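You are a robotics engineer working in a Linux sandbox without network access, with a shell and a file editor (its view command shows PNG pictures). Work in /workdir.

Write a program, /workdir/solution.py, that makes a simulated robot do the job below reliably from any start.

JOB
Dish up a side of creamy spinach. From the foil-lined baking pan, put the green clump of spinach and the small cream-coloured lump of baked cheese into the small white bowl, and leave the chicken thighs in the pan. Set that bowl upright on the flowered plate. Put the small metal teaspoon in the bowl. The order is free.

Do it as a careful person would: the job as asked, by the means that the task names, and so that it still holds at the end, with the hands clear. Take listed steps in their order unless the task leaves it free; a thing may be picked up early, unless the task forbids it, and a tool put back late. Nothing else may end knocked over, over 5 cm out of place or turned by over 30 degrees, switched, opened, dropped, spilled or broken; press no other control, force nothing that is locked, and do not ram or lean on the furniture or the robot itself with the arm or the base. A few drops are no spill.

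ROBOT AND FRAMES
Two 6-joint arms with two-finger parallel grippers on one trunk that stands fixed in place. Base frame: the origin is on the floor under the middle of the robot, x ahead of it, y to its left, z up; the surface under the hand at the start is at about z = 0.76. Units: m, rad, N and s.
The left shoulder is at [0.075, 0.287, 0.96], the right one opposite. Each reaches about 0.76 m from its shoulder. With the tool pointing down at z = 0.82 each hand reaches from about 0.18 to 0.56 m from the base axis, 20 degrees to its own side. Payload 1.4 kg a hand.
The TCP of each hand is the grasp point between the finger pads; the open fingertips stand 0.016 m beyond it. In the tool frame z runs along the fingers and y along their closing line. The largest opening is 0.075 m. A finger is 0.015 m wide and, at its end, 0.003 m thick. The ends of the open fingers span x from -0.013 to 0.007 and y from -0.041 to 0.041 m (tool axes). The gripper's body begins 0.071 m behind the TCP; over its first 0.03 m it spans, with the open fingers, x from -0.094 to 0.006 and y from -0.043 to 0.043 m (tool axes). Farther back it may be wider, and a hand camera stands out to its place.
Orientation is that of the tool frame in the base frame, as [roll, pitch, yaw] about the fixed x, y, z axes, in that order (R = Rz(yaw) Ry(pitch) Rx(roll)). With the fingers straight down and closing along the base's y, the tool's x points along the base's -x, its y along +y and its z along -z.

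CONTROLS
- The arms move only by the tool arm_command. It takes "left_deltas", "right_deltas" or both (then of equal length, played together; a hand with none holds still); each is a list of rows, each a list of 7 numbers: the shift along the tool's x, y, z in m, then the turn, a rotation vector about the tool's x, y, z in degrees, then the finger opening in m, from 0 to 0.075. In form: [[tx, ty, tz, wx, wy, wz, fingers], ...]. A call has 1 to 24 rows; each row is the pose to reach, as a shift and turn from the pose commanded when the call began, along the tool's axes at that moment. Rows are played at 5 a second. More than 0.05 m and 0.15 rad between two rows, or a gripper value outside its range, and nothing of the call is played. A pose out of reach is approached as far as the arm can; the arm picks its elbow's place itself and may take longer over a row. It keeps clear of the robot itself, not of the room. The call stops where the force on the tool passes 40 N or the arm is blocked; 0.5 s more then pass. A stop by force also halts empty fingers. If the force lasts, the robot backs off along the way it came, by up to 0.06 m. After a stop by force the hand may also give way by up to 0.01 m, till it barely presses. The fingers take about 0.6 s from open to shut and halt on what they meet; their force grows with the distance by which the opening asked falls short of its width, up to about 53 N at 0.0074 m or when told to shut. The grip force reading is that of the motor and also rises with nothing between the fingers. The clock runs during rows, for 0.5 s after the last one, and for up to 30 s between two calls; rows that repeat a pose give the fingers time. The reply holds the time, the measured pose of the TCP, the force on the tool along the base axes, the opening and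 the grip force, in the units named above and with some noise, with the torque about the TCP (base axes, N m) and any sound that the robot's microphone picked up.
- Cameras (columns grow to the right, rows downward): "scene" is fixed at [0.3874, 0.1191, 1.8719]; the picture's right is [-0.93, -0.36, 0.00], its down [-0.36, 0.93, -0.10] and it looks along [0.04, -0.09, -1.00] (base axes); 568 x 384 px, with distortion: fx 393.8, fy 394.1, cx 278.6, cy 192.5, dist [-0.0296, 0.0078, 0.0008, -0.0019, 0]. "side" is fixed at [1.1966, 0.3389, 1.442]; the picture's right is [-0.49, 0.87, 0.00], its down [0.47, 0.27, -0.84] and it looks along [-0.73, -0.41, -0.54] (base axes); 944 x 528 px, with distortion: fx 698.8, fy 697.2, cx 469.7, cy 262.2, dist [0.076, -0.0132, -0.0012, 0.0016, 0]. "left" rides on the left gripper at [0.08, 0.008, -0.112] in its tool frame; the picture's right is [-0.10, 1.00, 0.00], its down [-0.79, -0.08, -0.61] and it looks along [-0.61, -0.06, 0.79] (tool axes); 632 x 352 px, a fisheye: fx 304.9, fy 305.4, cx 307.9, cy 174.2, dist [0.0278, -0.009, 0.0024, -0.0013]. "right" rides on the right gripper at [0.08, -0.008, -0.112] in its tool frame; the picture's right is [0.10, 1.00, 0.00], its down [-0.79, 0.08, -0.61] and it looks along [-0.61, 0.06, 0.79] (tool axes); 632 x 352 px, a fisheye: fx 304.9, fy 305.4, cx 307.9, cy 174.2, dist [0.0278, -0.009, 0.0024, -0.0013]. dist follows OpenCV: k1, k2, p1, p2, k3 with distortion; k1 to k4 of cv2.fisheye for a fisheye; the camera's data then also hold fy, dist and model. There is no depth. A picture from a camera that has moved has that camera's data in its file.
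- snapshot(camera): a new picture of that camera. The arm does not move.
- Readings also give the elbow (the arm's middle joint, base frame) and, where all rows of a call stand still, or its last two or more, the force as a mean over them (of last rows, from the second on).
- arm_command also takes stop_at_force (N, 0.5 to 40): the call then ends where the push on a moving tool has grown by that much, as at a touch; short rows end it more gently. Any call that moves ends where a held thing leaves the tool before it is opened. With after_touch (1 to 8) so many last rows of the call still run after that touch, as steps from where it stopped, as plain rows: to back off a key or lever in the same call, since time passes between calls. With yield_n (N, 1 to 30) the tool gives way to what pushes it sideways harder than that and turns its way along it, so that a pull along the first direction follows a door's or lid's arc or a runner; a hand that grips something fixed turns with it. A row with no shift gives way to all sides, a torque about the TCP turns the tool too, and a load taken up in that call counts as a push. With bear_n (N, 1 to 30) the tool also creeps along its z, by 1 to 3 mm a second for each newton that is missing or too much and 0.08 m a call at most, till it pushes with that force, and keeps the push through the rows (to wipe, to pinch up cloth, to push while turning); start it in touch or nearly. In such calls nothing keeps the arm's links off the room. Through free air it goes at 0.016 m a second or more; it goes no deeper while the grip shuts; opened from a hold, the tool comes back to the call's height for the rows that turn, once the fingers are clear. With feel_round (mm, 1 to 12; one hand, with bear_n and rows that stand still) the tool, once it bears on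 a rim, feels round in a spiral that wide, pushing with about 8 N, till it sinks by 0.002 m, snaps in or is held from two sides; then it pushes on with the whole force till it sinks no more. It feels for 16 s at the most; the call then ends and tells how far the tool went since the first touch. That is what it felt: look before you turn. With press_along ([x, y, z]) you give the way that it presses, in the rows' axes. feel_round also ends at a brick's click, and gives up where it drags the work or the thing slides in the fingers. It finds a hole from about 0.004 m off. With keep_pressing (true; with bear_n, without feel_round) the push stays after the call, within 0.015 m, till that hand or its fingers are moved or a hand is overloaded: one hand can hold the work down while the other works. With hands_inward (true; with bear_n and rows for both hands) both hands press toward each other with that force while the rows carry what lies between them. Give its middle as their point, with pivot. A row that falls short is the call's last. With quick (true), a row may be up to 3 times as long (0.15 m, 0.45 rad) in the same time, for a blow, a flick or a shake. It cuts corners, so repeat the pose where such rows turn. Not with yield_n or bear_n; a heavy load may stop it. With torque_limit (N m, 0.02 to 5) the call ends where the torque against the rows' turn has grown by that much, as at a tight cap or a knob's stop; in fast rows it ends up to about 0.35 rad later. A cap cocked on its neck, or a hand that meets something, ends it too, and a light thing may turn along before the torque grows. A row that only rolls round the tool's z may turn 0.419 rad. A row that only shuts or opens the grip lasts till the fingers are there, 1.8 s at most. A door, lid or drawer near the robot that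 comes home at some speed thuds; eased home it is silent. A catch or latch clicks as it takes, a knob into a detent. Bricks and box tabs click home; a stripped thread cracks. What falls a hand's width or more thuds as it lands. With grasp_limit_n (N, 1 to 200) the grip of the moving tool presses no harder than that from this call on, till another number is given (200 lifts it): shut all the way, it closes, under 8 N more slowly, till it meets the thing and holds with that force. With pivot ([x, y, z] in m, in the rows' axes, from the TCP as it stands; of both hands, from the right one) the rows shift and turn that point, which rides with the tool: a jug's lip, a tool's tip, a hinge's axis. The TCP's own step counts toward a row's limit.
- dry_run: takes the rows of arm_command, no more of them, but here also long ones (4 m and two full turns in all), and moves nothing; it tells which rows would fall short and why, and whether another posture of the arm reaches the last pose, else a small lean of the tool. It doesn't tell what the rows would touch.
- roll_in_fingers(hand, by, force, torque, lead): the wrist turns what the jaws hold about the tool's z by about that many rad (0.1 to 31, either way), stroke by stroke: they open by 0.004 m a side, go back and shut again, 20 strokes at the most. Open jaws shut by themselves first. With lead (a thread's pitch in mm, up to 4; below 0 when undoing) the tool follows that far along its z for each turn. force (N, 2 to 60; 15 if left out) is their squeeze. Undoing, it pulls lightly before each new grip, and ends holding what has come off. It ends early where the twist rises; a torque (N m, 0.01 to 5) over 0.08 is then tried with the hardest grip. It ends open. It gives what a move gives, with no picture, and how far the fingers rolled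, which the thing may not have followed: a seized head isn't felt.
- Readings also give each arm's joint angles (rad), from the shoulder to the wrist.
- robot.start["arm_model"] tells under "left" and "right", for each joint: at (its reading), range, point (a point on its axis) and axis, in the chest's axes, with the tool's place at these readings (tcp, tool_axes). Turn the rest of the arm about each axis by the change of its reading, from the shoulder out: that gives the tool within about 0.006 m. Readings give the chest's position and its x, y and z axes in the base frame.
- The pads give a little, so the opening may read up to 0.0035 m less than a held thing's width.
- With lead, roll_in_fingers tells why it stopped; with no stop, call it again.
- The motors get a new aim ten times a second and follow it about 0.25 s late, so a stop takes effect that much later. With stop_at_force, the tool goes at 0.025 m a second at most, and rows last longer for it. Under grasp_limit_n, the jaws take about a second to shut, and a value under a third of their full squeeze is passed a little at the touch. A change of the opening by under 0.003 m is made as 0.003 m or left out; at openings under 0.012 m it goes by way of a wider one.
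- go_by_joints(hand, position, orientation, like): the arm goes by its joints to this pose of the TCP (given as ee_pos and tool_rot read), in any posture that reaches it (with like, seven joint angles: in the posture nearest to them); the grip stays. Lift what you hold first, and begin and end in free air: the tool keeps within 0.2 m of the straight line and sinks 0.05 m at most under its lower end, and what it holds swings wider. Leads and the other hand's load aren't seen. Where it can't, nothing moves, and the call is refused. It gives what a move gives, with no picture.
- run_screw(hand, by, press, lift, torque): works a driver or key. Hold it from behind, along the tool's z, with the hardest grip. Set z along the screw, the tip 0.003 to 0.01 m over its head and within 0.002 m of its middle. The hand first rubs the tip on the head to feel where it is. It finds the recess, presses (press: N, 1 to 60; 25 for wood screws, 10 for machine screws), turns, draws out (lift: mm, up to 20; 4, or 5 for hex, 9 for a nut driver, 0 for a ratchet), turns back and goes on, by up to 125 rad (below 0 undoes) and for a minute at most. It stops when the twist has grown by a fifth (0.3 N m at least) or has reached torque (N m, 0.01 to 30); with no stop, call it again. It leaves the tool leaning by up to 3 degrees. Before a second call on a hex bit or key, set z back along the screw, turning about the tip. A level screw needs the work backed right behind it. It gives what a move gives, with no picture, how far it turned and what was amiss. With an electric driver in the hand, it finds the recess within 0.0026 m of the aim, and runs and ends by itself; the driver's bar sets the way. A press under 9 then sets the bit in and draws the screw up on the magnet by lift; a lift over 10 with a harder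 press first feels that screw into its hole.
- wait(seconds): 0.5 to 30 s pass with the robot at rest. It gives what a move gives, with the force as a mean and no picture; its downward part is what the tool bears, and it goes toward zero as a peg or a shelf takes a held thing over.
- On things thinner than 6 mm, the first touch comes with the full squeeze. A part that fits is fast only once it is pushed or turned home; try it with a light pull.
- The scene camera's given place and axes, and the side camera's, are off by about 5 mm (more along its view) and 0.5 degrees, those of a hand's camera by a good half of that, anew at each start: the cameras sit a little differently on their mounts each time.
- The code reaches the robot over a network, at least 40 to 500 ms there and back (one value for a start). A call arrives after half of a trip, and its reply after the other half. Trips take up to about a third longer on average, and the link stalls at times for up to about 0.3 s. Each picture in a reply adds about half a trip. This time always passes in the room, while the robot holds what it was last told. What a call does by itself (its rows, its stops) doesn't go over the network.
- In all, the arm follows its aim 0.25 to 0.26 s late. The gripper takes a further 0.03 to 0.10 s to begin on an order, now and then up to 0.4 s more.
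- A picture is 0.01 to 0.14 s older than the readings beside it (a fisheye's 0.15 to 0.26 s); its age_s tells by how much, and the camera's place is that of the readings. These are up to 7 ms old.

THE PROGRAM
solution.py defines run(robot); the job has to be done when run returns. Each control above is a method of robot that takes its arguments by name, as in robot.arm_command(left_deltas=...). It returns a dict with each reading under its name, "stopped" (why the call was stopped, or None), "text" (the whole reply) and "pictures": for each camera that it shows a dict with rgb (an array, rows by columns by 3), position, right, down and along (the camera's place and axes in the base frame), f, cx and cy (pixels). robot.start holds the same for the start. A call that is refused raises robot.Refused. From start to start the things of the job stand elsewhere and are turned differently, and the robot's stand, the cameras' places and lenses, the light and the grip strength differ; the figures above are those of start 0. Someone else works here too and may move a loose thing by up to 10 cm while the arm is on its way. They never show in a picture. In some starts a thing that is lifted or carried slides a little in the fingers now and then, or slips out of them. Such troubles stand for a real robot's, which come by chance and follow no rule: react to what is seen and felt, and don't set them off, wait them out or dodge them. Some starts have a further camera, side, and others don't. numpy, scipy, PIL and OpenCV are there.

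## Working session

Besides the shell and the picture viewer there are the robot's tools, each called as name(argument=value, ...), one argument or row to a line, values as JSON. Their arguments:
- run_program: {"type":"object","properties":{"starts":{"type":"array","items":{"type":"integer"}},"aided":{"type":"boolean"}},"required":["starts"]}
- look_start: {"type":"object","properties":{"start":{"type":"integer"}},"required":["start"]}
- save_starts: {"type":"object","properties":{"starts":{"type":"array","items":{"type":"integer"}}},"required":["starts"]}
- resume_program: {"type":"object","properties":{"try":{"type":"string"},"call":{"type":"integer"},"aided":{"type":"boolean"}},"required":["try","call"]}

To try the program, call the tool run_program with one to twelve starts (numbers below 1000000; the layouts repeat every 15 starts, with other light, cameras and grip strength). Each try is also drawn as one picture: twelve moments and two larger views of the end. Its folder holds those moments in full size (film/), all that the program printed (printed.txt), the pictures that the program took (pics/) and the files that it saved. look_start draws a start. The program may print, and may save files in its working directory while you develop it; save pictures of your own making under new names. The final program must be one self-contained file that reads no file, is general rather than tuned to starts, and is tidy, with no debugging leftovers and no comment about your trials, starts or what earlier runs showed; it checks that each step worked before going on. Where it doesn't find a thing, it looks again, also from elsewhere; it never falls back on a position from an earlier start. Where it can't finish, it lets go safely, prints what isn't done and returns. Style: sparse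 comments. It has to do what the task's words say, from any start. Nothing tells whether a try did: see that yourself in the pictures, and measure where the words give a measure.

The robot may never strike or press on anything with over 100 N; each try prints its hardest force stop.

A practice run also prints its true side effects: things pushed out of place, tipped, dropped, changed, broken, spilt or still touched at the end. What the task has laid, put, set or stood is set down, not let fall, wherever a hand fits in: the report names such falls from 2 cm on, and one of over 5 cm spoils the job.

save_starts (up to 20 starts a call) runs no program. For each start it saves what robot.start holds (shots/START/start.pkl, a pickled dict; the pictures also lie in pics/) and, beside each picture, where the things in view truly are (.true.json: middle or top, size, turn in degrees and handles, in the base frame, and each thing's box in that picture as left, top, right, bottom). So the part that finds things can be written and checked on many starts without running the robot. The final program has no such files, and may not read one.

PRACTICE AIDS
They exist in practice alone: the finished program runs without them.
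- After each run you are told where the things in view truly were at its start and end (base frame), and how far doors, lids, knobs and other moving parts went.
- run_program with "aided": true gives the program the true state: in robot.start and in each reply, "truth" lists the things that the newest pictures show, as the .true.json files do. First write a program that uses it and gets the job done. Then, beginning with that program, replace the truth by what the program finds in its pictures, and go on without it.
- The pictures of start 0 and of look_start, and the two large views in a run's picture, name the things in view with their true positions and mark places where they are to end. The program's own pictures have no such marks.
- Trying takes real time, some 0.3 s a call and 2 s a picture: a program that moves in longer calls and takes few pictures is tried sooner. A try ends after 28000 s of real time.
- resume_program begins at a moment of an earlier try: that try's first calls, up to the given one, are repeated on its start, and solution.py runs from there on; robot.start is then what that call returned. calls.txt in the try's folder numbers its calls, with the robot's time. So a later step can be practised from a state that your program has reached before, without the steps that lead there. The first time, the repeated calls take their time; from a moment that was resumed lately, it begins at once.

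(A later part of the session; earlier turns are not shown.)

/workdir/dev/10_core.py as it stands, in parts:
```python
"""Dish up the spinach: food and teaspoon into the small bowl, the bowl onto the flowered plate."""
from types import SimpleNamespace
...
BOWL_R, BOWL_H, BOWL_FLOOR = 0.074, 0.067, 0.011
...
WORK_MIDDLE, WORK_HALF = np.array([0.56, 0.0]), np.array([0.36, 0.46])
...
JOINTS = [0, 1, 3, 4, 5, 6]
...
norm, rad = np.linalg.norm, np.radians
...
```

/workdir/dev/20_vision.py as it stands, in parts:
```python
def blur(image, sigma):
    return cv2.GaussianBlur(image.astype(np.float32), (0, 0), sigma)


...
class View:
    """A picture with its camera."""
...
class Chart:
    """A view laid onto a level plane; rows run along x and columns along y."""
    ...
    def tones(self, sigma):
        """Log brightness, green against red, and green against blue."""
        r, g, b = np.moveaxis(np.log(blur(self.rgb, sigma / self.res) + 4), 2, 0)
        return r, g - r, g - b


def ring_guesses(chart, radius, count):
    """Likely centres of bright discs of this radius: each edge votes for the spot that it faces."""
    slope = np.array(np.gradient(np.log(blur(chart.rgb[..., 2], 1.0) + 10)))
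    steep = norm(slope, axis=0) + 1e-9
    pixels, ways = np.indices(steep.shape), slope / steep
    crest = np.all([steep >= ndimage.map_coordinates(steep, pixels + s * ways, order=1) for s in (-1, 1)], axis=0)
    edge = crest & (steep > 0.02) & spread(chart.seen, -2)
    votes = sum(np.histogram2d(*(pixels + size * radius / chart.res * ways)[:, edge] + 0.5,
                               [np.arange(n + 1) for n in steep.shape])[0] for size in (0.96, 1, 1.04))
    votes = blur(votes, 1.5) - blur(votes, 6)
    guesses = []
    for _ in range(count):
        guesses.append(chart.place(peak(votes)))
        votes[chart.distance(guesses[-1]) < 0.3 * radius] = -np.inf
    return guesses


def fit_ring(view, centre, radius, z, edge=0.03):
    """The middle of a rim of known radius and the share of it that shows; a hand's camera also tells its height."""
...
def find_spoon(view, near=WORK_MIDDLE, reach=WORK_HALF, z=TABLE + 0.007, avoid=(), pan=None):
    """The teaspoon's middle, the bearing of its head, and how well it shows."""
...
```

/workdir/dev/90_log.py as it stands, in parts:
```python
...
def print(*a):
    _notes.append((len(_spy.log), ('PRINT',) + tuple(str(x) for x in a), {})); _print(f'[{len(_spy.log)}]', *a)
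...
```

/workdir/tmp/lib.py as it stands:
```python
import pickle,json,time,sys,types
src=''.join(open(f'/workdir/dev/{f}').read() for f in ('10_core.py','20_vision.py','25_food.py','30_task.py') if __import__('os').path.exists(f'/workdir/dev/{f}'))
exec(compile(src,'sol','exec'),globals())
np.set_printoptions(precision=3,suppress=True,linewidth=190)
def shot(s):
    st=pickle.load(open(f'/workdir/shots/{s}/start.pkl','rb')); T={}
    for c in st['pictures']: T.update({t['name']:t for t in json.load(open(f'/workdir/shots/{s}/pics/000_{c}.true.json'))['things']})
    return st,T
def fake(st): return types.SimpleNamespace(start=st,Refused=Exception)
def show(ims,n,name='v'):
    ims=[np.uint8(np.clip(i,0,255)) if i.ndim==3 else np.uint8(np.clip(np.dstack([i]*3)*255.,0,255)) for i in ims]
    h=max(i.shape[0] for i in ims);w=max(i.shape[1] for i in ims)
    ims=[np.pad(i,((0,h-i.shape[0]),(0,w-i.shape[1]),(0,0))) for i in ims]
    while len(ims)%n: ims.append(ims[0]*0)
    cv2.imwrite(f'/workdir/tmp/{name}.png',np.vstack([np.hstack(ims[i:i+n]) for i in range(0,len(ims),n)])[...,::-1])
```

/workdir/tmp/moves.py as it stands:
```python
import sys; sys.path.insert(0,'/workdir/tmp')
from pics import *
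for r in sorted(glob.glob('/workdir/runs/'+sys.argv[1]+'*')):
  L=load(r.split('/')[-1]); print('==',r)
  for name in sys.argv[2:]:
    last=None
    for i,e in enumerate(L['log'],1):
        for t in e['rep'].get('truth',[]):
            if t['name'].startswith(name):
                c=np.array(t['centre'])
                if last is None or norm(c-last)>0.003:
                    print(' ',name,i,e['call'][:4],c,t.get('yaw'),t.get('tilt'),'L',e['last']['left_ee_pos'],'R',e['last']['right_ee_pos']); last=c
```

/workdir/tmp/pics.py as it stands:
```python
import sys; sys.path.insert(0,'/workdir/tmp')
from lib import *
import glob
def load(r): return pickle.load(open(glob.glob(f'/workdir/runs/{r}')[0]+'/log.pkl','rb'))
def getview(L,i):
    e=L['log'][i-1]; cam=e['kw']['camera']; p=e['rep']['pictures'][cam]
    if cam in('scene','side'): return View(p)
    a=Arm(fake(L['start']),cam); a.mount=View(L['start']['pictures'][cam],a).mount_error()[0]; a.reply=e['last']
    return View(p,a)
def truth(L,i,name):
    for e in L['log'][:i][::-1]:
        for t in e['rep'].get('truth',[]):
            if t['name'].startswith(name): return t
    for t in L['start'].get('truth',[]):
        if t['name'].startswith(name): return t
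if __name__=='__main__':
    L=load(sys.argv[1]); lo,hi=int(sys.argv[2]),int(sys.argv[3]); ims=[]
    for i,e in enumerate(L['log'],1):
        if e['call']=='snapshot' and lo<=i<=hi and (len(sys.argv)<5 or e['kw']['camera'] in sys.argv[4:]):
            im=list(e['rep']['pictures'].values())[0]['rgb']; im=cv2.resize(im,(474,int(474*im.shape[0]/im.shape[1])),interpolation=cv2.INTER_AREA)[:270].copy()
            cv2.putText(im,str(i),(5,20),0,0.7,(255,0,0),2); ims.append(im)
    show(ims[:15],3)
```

View /workdir/runs/007_start7/film.png

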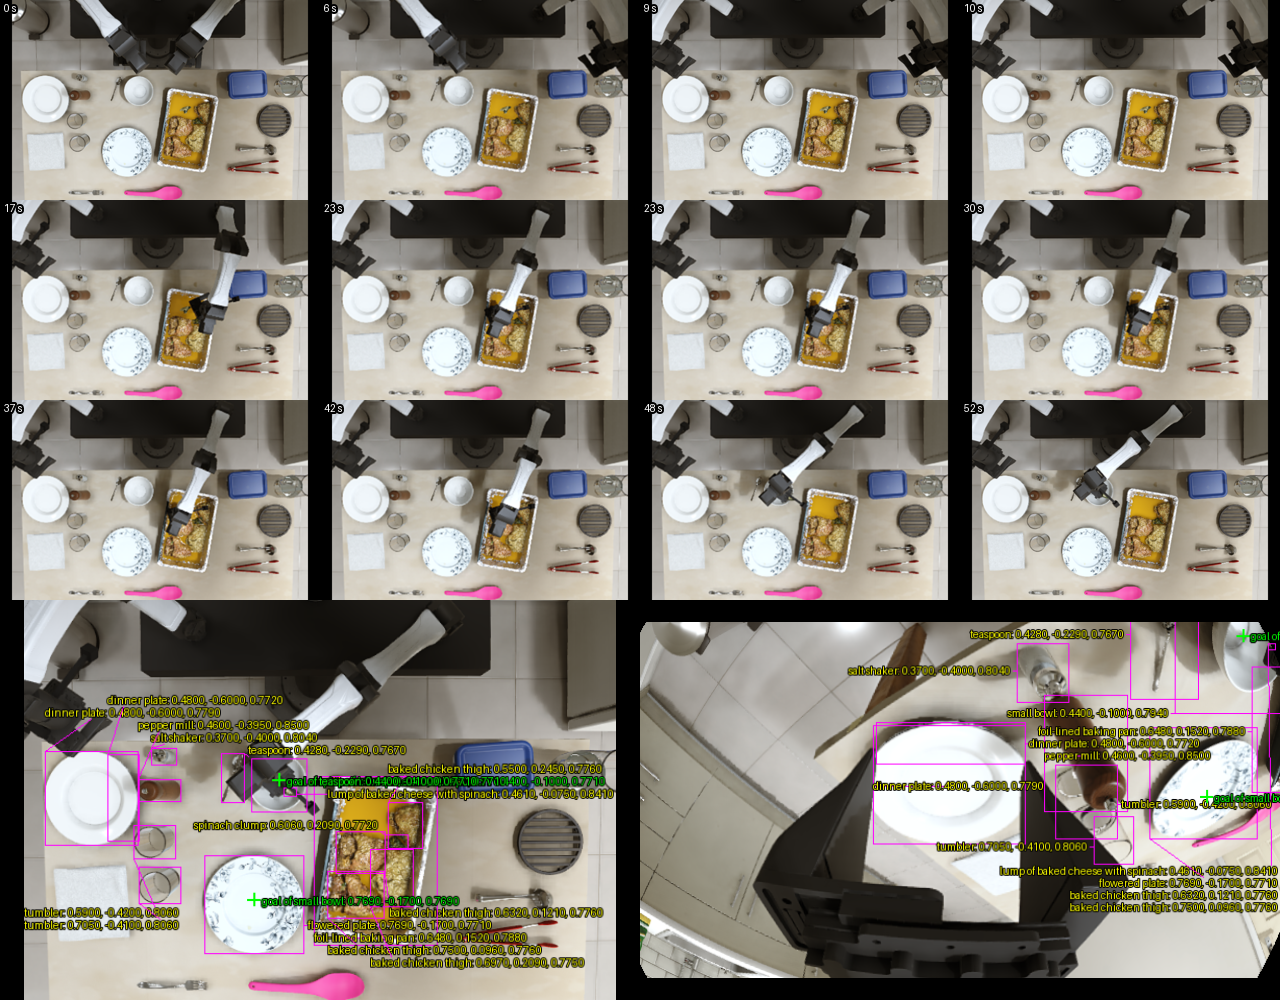

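```bash
cd /workdir; python3 - <<'E'
import sys; sys.path.insert(0,'/workdir/tmp')
from pics import *
L=load('007_start7')
for i,e in enumerate(L['log'],1):
    if e['call']!='snapshot' and i>7: r=e['rep']; print(i,e['call'][:4],r['left_ee_pos'],np.array(r['left_joint angles'])[JOINTS],r['left_force'],(r['stopped'] or '')[:20])
E
python3 tmp/moves.py 007 teaspoon; python3 tmp/moves.py 007_start7 lump;  python3 tmp/pics.py '007_start11' 70 104 right
```

```text
8 arm_ [0.5139, 0.222, 0.8745] [ 0.246  0.826  1.077  1.162  1.562 -0.972] [4.0, -1.2, 1.3] 
10 arm_ [0.5343, 0.1615, 0.8733] [ 0.353  1.079  0.611  1.375  1.573 -0.871] [-6.7, 3.2, -3.5] 
13 arm_ [0.5584, 0.1296, 0.8254] [ 0.389  1.201  0.562  1.213  1.578 -0.75 ] [3.1, -0.3, -0.1] 
15 arm_ [0.5441, 0.1389, 0.8267] [ 0.386  1.141  0.675  1.213  1.578 -0.813] [5.1, -2.0, 1.6] 
17 arm_ [0.5438, 0.139, 0.8264] [ 0.386  1.141  0.677  1.213  1.578 -0.813] [5.7, -3.2, 1.8] 
18 arm_ [0.5437, 0.1409, 0.8211] [ 0.384  1.178  0.627  1.248  1.578 -0.824] [0.6, -1.5, -0.6] 
19 arm_ [0.5428, 0.1418, 0.7948] [ 0.382  1.203  0.682  1.18   1.576 -0.824] [-4.5, 1.3, -0.8] 
20 arm_ [0.5443, 0.1407, 0.7834] [ 0.382  1.223  0.684  1.152  1.576 -0.824] [2.8, -2.6, 0.6] 
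21 arm_ [0.5462, 0.1411, 0.7808] [ 0.382  1.23   0.682  1.145  1.578 -0.822] [9.3, -4.2, 4.7] 
23 arm_ [0.5463, 0.1395, 0.7799] [ 0.382  1.236  0.674  1.145  1.574 -0.822] [-7.8, 2.8, 2.9] 
24 arm_ [0.5464, 0.1395, 0.7799] [ 0.382  1.236  0.674  1.145  1.574 -0.822] [-8.0, 3.8, 2.1] 
25 arm_ [0.5383, 0.1429, 0.8188] [ 0.382  1.182  0.627  1.267  1.574 -0.822] [7.1, -3.7, -1.0] 
26 arm_ [0.5391, 0.1422, 0.8799] [ 0.384  1.091  0.562  1.365  1.576 -0.82 ] [-6.1, 2.8, -1.6] 
27 arm_ [0.4777, -0.0703, 0.8567] [ 0.805  1.206  0.452  1.258  1.585 -1.26 ] [0.2, -0.8, -2.0] stopped in row 14 (l
28 go_b [0.4777, -0.071, 0.8541] [ 0.806  1.208  0.457  1.251  1.587 -1.26 ] [5.4, -5.9, 1.2] 
29 arm_ [0.4728, -0.067, 0.8697] [ 0.808  1.166  0.476  1.279  1.588 -1.26 ] [-24.7, 26.1, -8.0] 
30 arm_ [0.4513, -0.0898, 0.8503] [ 0.866  1.21   0.466  1.283  1.587 -1.337] [-1.2, 1.0, -3.2] stopped in row 5 (le
31 go_b [0.4531, -0.0924, 0.8534] [ 0.866  1.204  0.466  1.272  1.587 -1.337] [-0.6, 1.4, 0.2] 
32 arm_ [0.4579, -0.0954, 0.86] [ 0.866  1.208  0.436  1.272  1.592 -1.335] [7.1, -8.3, -0.4] stopped in row 6 (le
== /workdir/runs/007_start0
  teaspoon 1 go_b [ 0.41  -0.205  0.767] 129.0 0 L [0.259, 0.0886, 1.0196] R [0.2566, -0.0943, 1.0197]
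  teaspoon 85 arm_ [ 0.459 -0.19   0.767] 130.0 5 L [0.2874, 0.4722, 1.019] R [0.4048, -0.2, 0.8207]
== /workdir/runs/007_start11
  teaspoon 1 go_b [ 0.446 -0.268  0.767] -9.0 0 L [0.2561, 0.097, 1.0192] R [0.3, -0.1404, 1.019]
  teaspoon 80 arm_ [ 0.447 -0.268  0.771] 0.0 72 L [0.2871, 0.4729, 1.019] R [0.4104, -0.2646, 0.7756]
  teaspoon 81 arm_ [ 0.447 -0.261  0.767] 0.0 13 L [0.2871, 0.4729, 1.019] R [0.4108, -0.269, 0.7787]
  teaspoon 98 arm_ [ 0.44  -0.263  0.866] -2.0 13 L [0.2871, 0.4732, 1.0194] R [0.4255, -0.2633, 0.8736]
  teaspoon 99 arm_ [ 0.375 -0.084  0.872] -59.0 8 L [0.2871, 0.4732, 1.0194] R [0.3659, -0.0774, 0.887]
  teaspoon 101 arm_ [ 0.395 -0.268  1.011] -91.0 29 L [0.2871, 0.4732, 1.0194] R [0.3916, -0.2556, 1.025]
  teaspoon 103 arm_ [ 0.373 -0.084  0.872] -59.0 9 L [0.2872, 0.4732, 1.0195] R [0.3647, -0.0767, 0.887]
  teaspoon 105 arm_ [ 0.395 -0.268  1.009] -90.0 32 L [0.2871, 0.4732, 1.0195] R [0.3908, -0.2559, 1.0239]
  teaspoon 107 arm_ [ 0.374 -0.083  0.872] -60.0 11 L [0.2871, 0.4733, 1.0195] R [0.3657, -0.0763, 0.8884]
  teaspoon 109 arm_ [ 0.397 -0.268  1.01 ] -90.0 32 L [0.2871, 0.4732, 1.0195] R [0.3927, -0.2557, 1.0244]
  teaspoon 111 arm_ [ 0.374 -0.083  0.872] -61.0 14 L [0.2871, 0.4733, 1.0195] R [0.3667, -0.0766, 0.8887]
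  teaspoon 113 arm_ [ 0.396 -0.268  1.007] -89.0 38 L [0.2871, 0.4733, 1.0196] R [0.3914, -0.2564, 1.0243]
  teaspoon 115 arm_ [ 0.372 -0.084  0.867] -62.0 17 L [0.2872, 0.4732, 1.0196] R [0.3641, -0.0771, 0.8856]
  teaspoon 117 arm_ [ 0.395 -0.266  1.008] -89.0 38 L [0.2872, 0.4733, 1.0196] R [0.3905, -0.2555, 1.0243]
  teaspoon 119 arm_ [ 0.372 -0.084  0.868] -61.0 17 L [0.2872, 0.4733, 1.0196] R [0.364, -0.0773, 0.886]
  teaspoon 121 arm_ [ 0.396 -0.265  1.006] -86.0 45 L [0.2872, 0.4733, 1.0196] R [0.3914, -0.2551, 1.0243]
  teaspoon 123 arm_ [ 0.373 -0.082  0.864] -64.0 27 L [0.2872, 0.4733, 1.0196] R [0.3663, -0.0761, 0.8857]
  teaspoon 125 arm_ [ 0.396 -0.264  1.005] -85.0 50 L [0.2872, 0.4732, 1.0196] R [0.3913, -0.2558, 1.0243]
  teaspoon 127 arm_ [ 0.371 -0.083  0.864] -64.0 29 L [0.2872, 0.4733, 1.0197] R [0.3651, -0.0773, 0.8863]
  teaspoon 129 arm_ [ 0.397 -0.264  1.003] -85.0 50 L [0.2872, 0.4732, 1.0197] R [0.3918, -0.256, 1.0228]
  teaspoon 131 arm_ [ 0.372 -0.084  0.864] -64.0 29 L [0.2872, 0.4732, 1.0197] R [0.3652, -0.0774, 0.8863]
  teaspoon 133 arm_ [ 0.398 -0.263  1.005] -84.0 50 L [0.2872, 0.4732, 1.0197] R [0.3931, -0.255, 1.0241]
  teaspoon 135 arm_ [ 0.373 -0.083  0.865] -64.0 30 L [0.2872, 0.4732, 1.0197] R [0.3666, -0.0764, 0.8866]
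  teaspoon 137 arm_ [ 0.397 -0.264  1.005] -84.0 50 L [0.2872, 0.4732, 1.0197] R [0.3915, -0.2556, 1.0249]
  teaspoon 139 arm_ [ 0.372 -0.082  0.863] -65.0 33 L [0.2872, 0.4732, 1.0197] R [0.3662, -0.0772, 0.8856]
  teaspoon 141 arm_ [ 0.397 -0.263  1.005] -83.0 53 L [0.2872, 0.4733, 1.0197] R [0.3917, -0.2553, 1.0251]
  teaspoon 143 arm_ [ 0.371 -0.084  0.865] -65.0 33 L [0.2872, 0.4732, 1.0197] R [0.3647, -0.078, 0.8876]
  teaspoon 145 arm_ [ 0.397 -0.263  1.005] -82.0 54 L [0.2872, 0.4732, 1.0197] R [0.3918, -0.2555, 1.025]
  teaspoon 147 arm_ [ 0.372 -0.081  0.863] -66.0 37 L [0.2872, 0.4732, 1.0197] R [0.3663, -0.0767, 0.8865]
  teaspoon 149 arm_ [ 0.397 -0.263  1.003] -81.0 57 L [0.2872, 0.4732, 1.0198] R [0.3916, -0.2553, 1.0242]
  teaspoon 151 arm_ [ 0.372 -0.082  0.861] -66.0 37 L [0.2872, 0.4732, 1.0198] R [0.3665, -0.0768, 0.8849]
  teaspoon 153 arm_ [ 0.397 -0.262  1.004] -81.0 57 L [0.2872, 0.4732, 1.0198] R [0.391, -0.2557, 1.0253]
  teaspoon 155 arm_ [ 0.371 -0.082  0.861] -66.0 37 L [0.2872, 0.4732, 1.0198] R [0.3655, -0.077, 0.8849]
  teaspoon 157 arm_ [ 0.397 -0.262  1.005] -80.0 57 L [0.2872, 0.4732, 1.0198] R [0.3913, -0.256, 1.0255]
  teaspoon 159 arm_ [ 0.371 -0.082  0.863] -66.0 37 L [0.2872, 0.4732, 1.0198] R [0.3655, -0.0766, 0.887]
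  teaspoon 161 arm_ [ 0.398 -0.262  1.003] -80.0 57 L [0.2872, 0.4732, 1.0198] R [0.3918, -0.256, 1.0237]
  teaspoon 163 arm_ [ 0.372 -0.081  0.862] -67.0 39 L [0.2872, 0.4732, 1.0198] R [0.3666, -0.0768, 0.8864]
  teaspoon 165 arm_ [ 0.399 -0.262  1.003] -77.0 61 L [0.2872, 0.4732, 1.0198] R [0.3932, -0.2563, 1.0241]
  teaspoon 167 arm_ [ 0.369 -0.081  0.86 ] -69.0 45 L [0.2872, 0.4732, 1.0198] R [0.3657, -0.078, 0.8863]
  teaspoon 169 arm_ [ 0.397 -0.26   1.001] -71.0 70 L [0.2872, 0.4732, 1.0198] R [0.3906, -0.2564, 1.0232]
  teaspoon 171 arm_ [ 0.37  -0.079  0.857] -72.0 52 L [0.2873, 0.4732, 1.0198] R [0.3663, -0.0763, 0.8837]
  teaspoon 173 arm_ [ 0.398 -0.259  1.001] -67.0 72 L [0.2872, 0.4732, 1.0198] R [0.3919, -0.2565, 1.024]
  teaspoon 175 arm_ [ 0.369 -0.08   0.859] -72.0 52 L [0.2872, 0.4732, 1.0198] R [0.3658, -0.0785, 0.8867]
  teaspoon 177 arm_ [ 0.399 -0.257  1.001] -62.0 75 L [0.2872, 0.4732, 1.0198] R [0.3929, -0.2556, 1.0244]
== /workdir/runs/007_start7
  teaspoon 1 go_b [ 0.428 -0.229  0.767] 157.0 0 L [0.252, 0.1044, 1.0198] R [0.2526, -0.1071, 1.019]
== /workdir/runs/007_start7
  lump 1 go_b [0.541 0.147 0.769] None None L [0.252, 0.1044, 1.0198] R [0.2526, -0.1071, 1.019]
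  lump 23 arm_ [0.542 0.148 0.773] None None L [0.5463, 0.1395, 0.7799] R [0.2878, -0.473, 1.0188]
  lump 25 arm_ [0.534 0.152 0.81 ] None None L [0.5383, 0.1429, 0.8188] R [0.2878, -0.473, 1.0189]
  lump 26 arm_ [0.534 0.152 0.869] None None L [0.5391, 0.1422, 0.8799] R [0.2877, -0.4731, 1.0189]
  lump 27 arm_ [ 0.478 -0.051  0.838] None None L [0.4777, -0.0703, 0.8567] R [0.2878, -0.473, 1.0189]
  lump 29 arm_ [ 0.475 -0.047  0.854] None None L [0.4728, -0.067, 0.8697] R [0.2878, -0.4729, 1.0189]
  lump 30 arm_ [ 0.457 -0.072  0.838] None None L [0.4513, -0.0898, 0.8503] R [0.2878, -0.4729, 1.0189]
  lump 31 go_b [ 0.459 -0.074  0.841] None None L [0.4531, -0.0924, 0.8534] R [0.2878, -0.4729, 1.0189]
```

View /workdir/tmp/v.png

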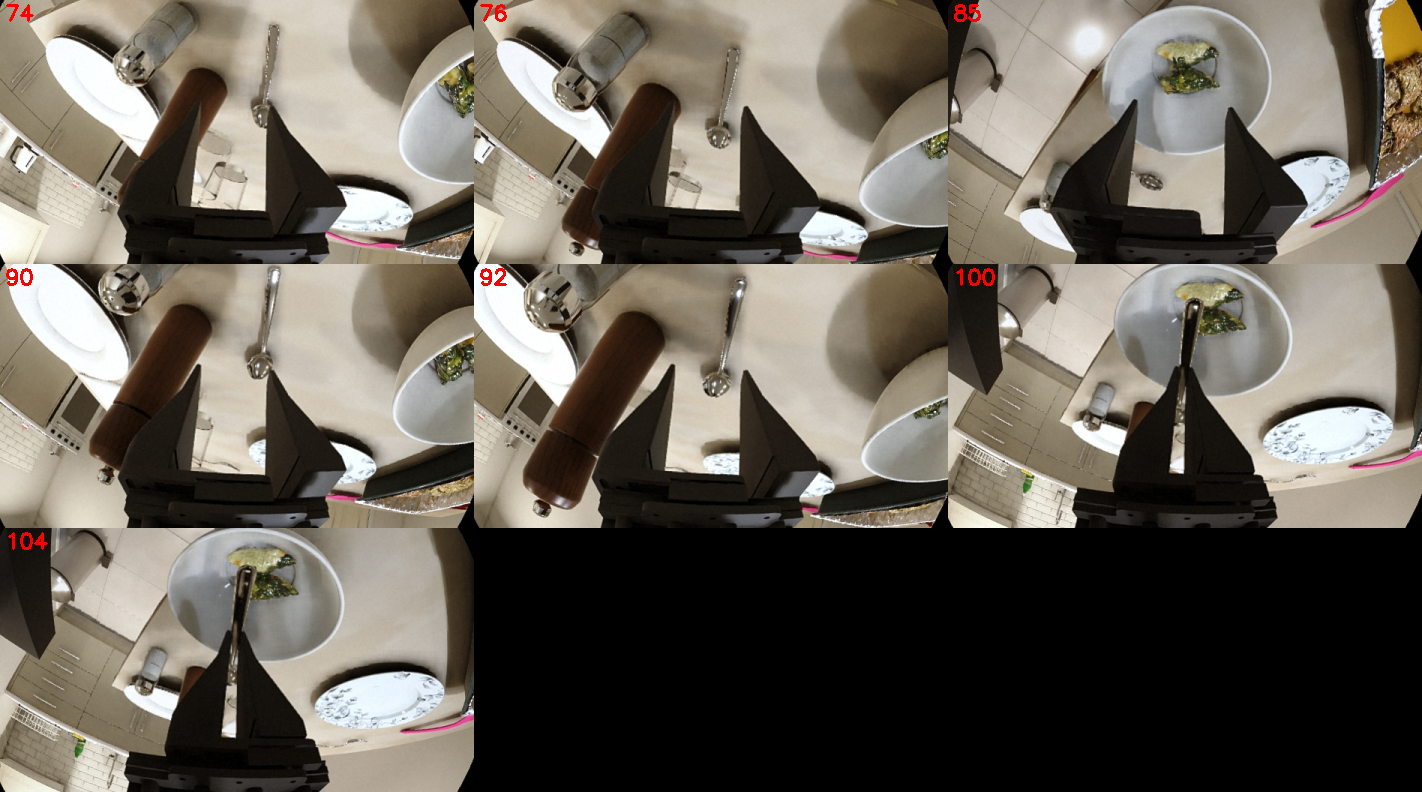

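```bash
cd /workdir; python3 - <<'E'
import sys; sys.path.insert(0,'/workdir/tmp')
from pics import *
from e3 import draw
L=load('007_start11'); ims=[]
for i in (85,100):
    v=getview(L,i); chart=Chart(v,np.array([0.373,-0.092]),0.12,0.827,0.001); light,_,yellow=chart.tones(0.002)
    c2=Chart(v,np.array([0.373,-0.092]),0.204,0.827,0.002)
    for g in ring_guesses(c2,BOWL_R,2): print(i,g,[fit_ring(v,g,BOWL_R,0.827,e) for e in(0.012,0.03)])
    ims+=[cv2.resize(x,None,fx=1.4,fy=1.4) for x in (chart.rgb,np.dstack([chart.rgb[...,2]]*3))]
L=load('007_start0')
for i in (73,90,46,50,53):
    e=L['log'][i-1]
    if e['call']!='snapshot': print('no',i); continue
    im=list(e['rep']['pictures'].values())[0]['rgb'][:,140:480]; ims.append(im)
for i in (71,73):
    if L['log'][i-1]['call']=='snapshot':
        v=getview(L,i); print(i,find_spoon(v) if v.arm is None else (find_spoon(v,np.array([0.41,-0.205]),0.03),v.tcp))
print([(i,e['kw']['camera']) for i,e in enumerate(L['log'],1) if e['call']=='snapshot'])
show(ims,4)
E
```

```text
85 [ 0.379 -0.084] [(array([ 0.377, -0.086,  0.826]), np.float64(0.8336399464346647)), (array([ 0.377, -0.086,  0.826]), np.float64(0.7363819526839538))]
85 [ 0.421 -0.066] [(array([ 0.423, -0.073,  0.817]), np.float64(0.2236842105263158)), (array([ 0.423, -0.073,  0.817]), np.float64(0.18421052631578946))]
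100 [ 0.379 -0.088] [(array([ 0.379, -0.092,  0.821]), np.float64(0.6160654394055)), (array([ 0.379, -0.092,  0.821]), np.float64(0.5573925404145))]
100 [ 0.575 -0.052] [(array([ 0.575, -0.051,  0.829]), np.float64(0.6333333333333333)), (array([ 0.575, -0.051,  0.829]), np.float64(0.4222222222222222))]
no 46
no 53
73 (None, array([ 0.374, -0.151,  0.859]))
[(5, 'scene'), (6, 'scene'), (9, 'left'), (11, 'left'), (13, 'left'), (19, 'left'), (25, 'left'), (29, 'left'), (34, 'left'), (38, 'scene'), (41, 'left'), (43, 'left'), (45, 'left'), (50, 'left'), (56, 'left'), (60, 'left'), (65, 'left'), (69, 'scene'), (73, 'right'), (79, 'right'), (82, 'scene'), (84, 'right'), (86, 'right'), (90, 'right'), (93, 'scene'), (96, 'right'), (98, 'right'), (100, 'right'), (108, 'scene'), (109, 'right'), (112, 'scene'), (118, 'scene')]
```

View /workdir/tmp/v.png

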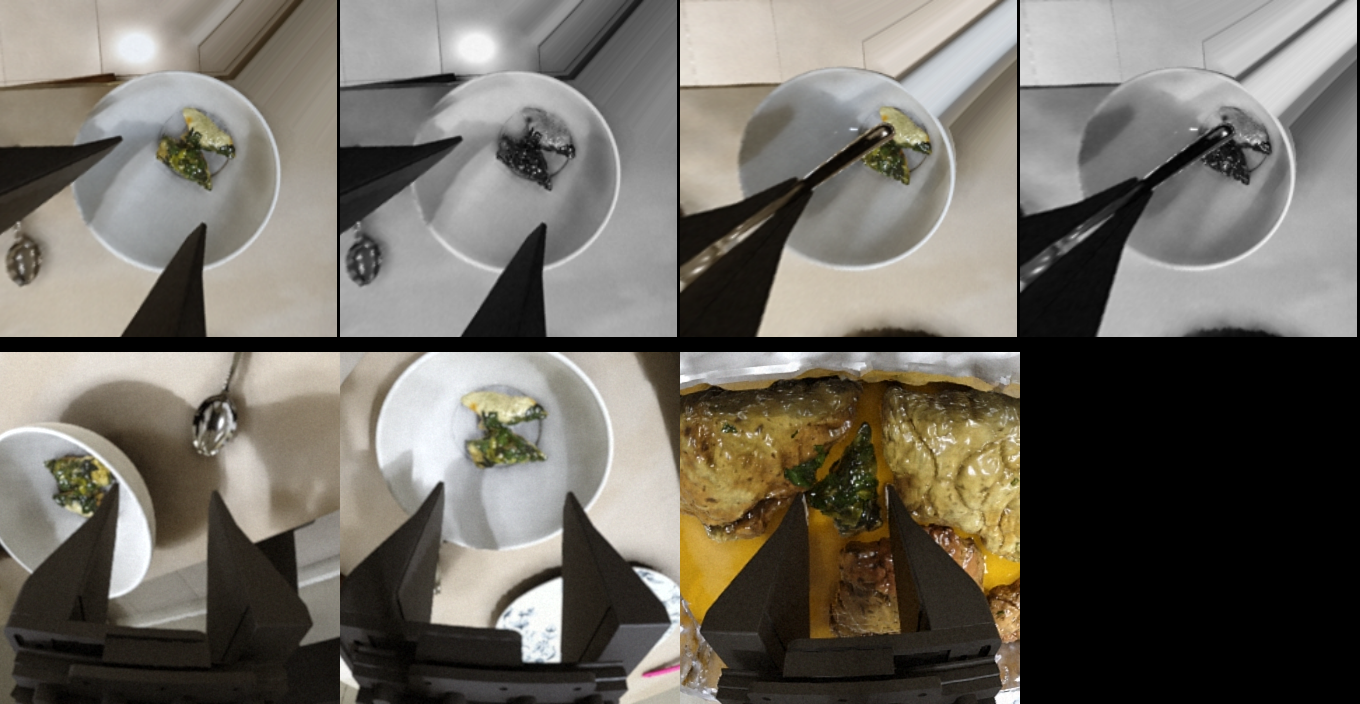

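```bash
cd /workdir; cat > tmp/e6.py <<'E'
import sys; sys.path.insert(0,'/workdir/tmp')
from pics import *
import lib
cases=[]
for s in range(0,20,2):
    st,T=shot(s); cases+=[(f's{s}',View(st['pictures']['scene']),np.array(T['small bowl']['centre'][:2]))]
for r in ('005*','007_start0','007_start11'):
    L=load(r)
    for i,e in enumerate(L['log'],1):
        if e['call']=='snapshot' and i<119:
            v=getview(L,i); tb=np.array(truth(L,i,'small bowl')['centre'])
            if v.arm and norm(v.tcp[:2]-tb[:2])<0.12 and abs(tb[2]-0.794)<0.003: cases.append((f'{r[2]}{r[-1]}:{i}',v,tb[:2]))
res={}
for k in (0,1,2,3):
    src2=lib.src.replace("np.log(blur(chart.rgb[..., 2], 1.0) + 10)",f"(np.log(blur(chart.rgb, 1.0) + 10) @ [-{k},0,{k+1}])")
    G={}; exec(src2,G)
    for name,v,tb in cases:
        chart=Chart(v,*((WORK_MIDDLE,WORK_HALF+0.08) if v.arm is None else (tb,0.2)),0.83,0.002)
        T,F=(0,0),0
        for g in G['ring_guesses'](chart,BOWL_R,3):
            c,sh=G['fit_ring'](v,g,BOWL_R,0.83)
            if norm(c[:2]-tb)<0.025: T=max(T,(sh,c[2]))
            else: F=max(F,sh)
        res.setdefault(name,[]).append(f'{T[0]:.2f}/{F:.2f} {T[1]:.3f}')
for n,r in res.items(): print(n,' | '.join(r))
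E
python3 tmp/e6.py
```

```text
s0 0.62/0.30 0.830 | 0.63/0.24 0.830 | 0.63/0.25 0.830 | 0.66/0.34 0.830
s2 0.76/0.36 0.830 | 0.77/0.27 0.830 | 0.78/0.23 0.830 | 0.80/0.20 0.830
s4 0.92/0.26 0.830 | 0.99/0.24 0.830 | 1.00/0.19 0.830 | 1.00/0.21 0.830
s6 1.00/0.34 0.830 | 1.00/0.34 0.830 | 1.00/0.31 0.830 | 1.00/0.32 0.830
s8 1.00/0.38 0.830 | 1.00/0.33 0.830 | 1.00/0.32 0.830 | 1.00/0.30 0.830
s10 0.97/0.32 0.830 | 0.98/0.31 0.830 | 0.98/0.22 0.830 | 0.99/0.14 0.830
s12 1.00/0.31 0.830 | 1.00/0.29 0.830 | 1.00/0.30 0.830 | 1.00/0.31 0.830
s14 1.00/0.38 0.830 | 1.00/0.36 0.830 | 1.00/0.36 0.830 | 1.00/0.34 0.830
s16 0.60/0.30 0.830 | 0.62/0.28 0.830 | 0.63/0.29 0.830 | 0.66/0.36 0.830
s18 0.81/0.24 0.830 | 0.87/0.11 0.830 | 0.90/0.03 0.830 | 0.91/0.21 0.830
5*:22 0.99/0.11 0.834 | 1.00/0.09 0.834 | 0.98/0.18 0.834 | 0.98/0.39 0.834
5*:24 0.96/0.26 0.833 | 1.00/0.26 0.833 | 1.00/0.28 0.833 | 1.00/0.28 0.833
5*:26 0.96/0.30 0.833 | 0.98/0.30 0.833 | 1.00/0.30 0.833 | 1.00/0.30 0.833
5*:28 0.99/0.13 0.833 | 0.99/0.20 0.834 | 1.02/0.22 0.834 | 1.03/0.15 0.835
5*:48 0.99/0.13 0.834 | 1.01/0.33 0.834 | 1.01/0.19 0.834 | 1.01/0.23 0.834
5*:50 0.94/0.33 0.833 | 0.98/0.35 0.832 | 0.98/0.37 0.833 | 1.00/0.37 0.833
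5*:52 0.93/0.33 0.833 | 0.98/0.35 0.833 | 0.98/0.37 0.833 | 1.00/0.37 0.833
5*:54 0.97/0.22 0.834 | 0.98/0.13 0.834 | 0.98/0.25 0.834 | 0.98/0.35 0.834
5*:73 0.81/0.43 0.831 | 0.87/0.44 0.831 | 0.89/0.40 0.830 | 0.89/0.43 0.831
5*:75 0.50/0.44 0.830 | 0.60/0.63 0.830 | 0.69/0.78 0.830 | 0.70/0.76 0.829
5*:78 0.54/0.59 0.830 | 0.65/0.69 0.830 | 0.69/0.85 0.830 | 0.72/0.92 0.830
5*:80 0.70/0.41 0.831 | 0.74/0.41 0.831 | 0.74/0.41 0.831 | 0.76/0.47 0.829
5*:85 0.84/0.33 0.831 | 1.00/0.33 0.831 | 1.01/0.33 0.831 | 1.02/0.41 0.831
5*:87 0.86/0.41 0.829 | 0.95/0.41 0.829 | 1.00/0.41 0.829 | 1.00/0.46 0.829
5*:89 0.75/0.33 0.827 | 0.76/0.39 0.827 | 0.83/0.54 0.827 | 0.83/0.61 0.827
5*:91 0.58/0.28 0.838 | 0.62/0.39 0.838 | 0.64/0.37 0.838 | 0.66/0.56 0.838
70:25 0.92/0.16 0.834 | 0.92/0.21 0.834 | 0.93/0.14 0.834 | 0.95/0.12 0.834
70:29 0.97/0.24 0.833 | 1.02/0.24 0.833 | 1.02/0.26 0.833 | 1.02/0.24 0.833
70:34 0.99/0.13 0.834 | 1.02/0.13 0.834 | 1.03/0.40 0.834 | 1.03/0.39 0.834
70:56 0.93/0.15 0.834 | 0.93/0.19 0.834 | 0.98/0.24 0.834 | 0.98/0.17 0.834
70:60 0.82/0.35 0.833 | 0.87/0.35 0.833 | 0.89/0.35 0.833 | 0.90/0.35 0.833
70:65 0.94/0.07 0.834 | 0.99/0.20 0.834 | 0.98/0.22 0.834 | 1.00/0.41 0.834
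70:73 1.00/0.29 0.829 | 1.01/0.29 0.829 | 1.01/0.31 0.829 | 1.01/0.33 0.829
70:79 0.86/0.30 0.832 | 0.91/0.30 0.832 | 0.96/0.30 0.832 | 0.96/0.30 0.832
70:90 0.82/0.28 0.832 | 0.83/0.28 0.832 | 0.84/0.30 0.830 | 0.87/0.30 0.830
70:96 0.68/0.28 0.832 | 0.82/0.28 0.833 | 0.87/0.31 0.832 | 0.89/0.24 0.832
70:98 0.84/0.39 0.829 | 0.90/0.39 0.829 | 0.98/0.41 0.830 | 1.02/0.48 0.829
70:100 0.87/0.41 0.829 | 0.94/0.46 0.829 | 0.95/0.52 0.829 | 0.97/0.50 0.829
71:25 0.98/0.11 0.835 | 1.02/0.15 0.836 | 1.02/0.17 0.836 | 1.02/0.25 0.836
71:29 1.00/0.33 0.835 | 1.00/0.24 0.835 | 1.00/0.19 0.835 | 1.00/0.15 0.835
71:34 0.80/0.24 0.834 | 0.84/0.08 0.834 | 0.89/0.08 0.835 | 0.88/0.09 0.834
71:59 0.99/0.19 0.836 | 0.99/0.13 0.836 | 0.99/0.20 0.836 | 0.98/0.22 0.836
71:63 0.97/0.13 0.835 | 1.00/0.13 0.835 | 1.00/0.20 0.835 | 1.00/0.33 0.835
71:68 0.81/0.08 0.836 | 0.82/0.11 0.835 | 0.89/0.09 0.836 | 0.92/0.20 0.836
71:85 0.73/0.19 0.827 | 0.83/0.21 0.826 | 0.90/0.22 0.827 | 0.96/0.21 0.827
71:100 0.56/0.42 0.822 | 0.59/0.51 0.822 | 0.62/0.58 0.822 | 0.64/0.68 0.822
71:104 0.58/0.46 0.821 | 0.62/0.57 0.823 | 0.66/0.64 0.823 | 0.69/0.66 0.823
71:108 0.57/0.42 0.822 | 0.62/0.58 0.823 | 0.62/0.61 0.822 | 0.65/0.68 0.822
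71:112 0.59/0.44 0.822 | 0.63/0.57 0.823 | 0.64/0.60 0.823 | 0.67/0.66 0.823
71:116 0.58/0.49 0.821 | 0.66/0.56 0.822 | 0.66/0.64 0.823 | 0.67/0.58 0.822
```

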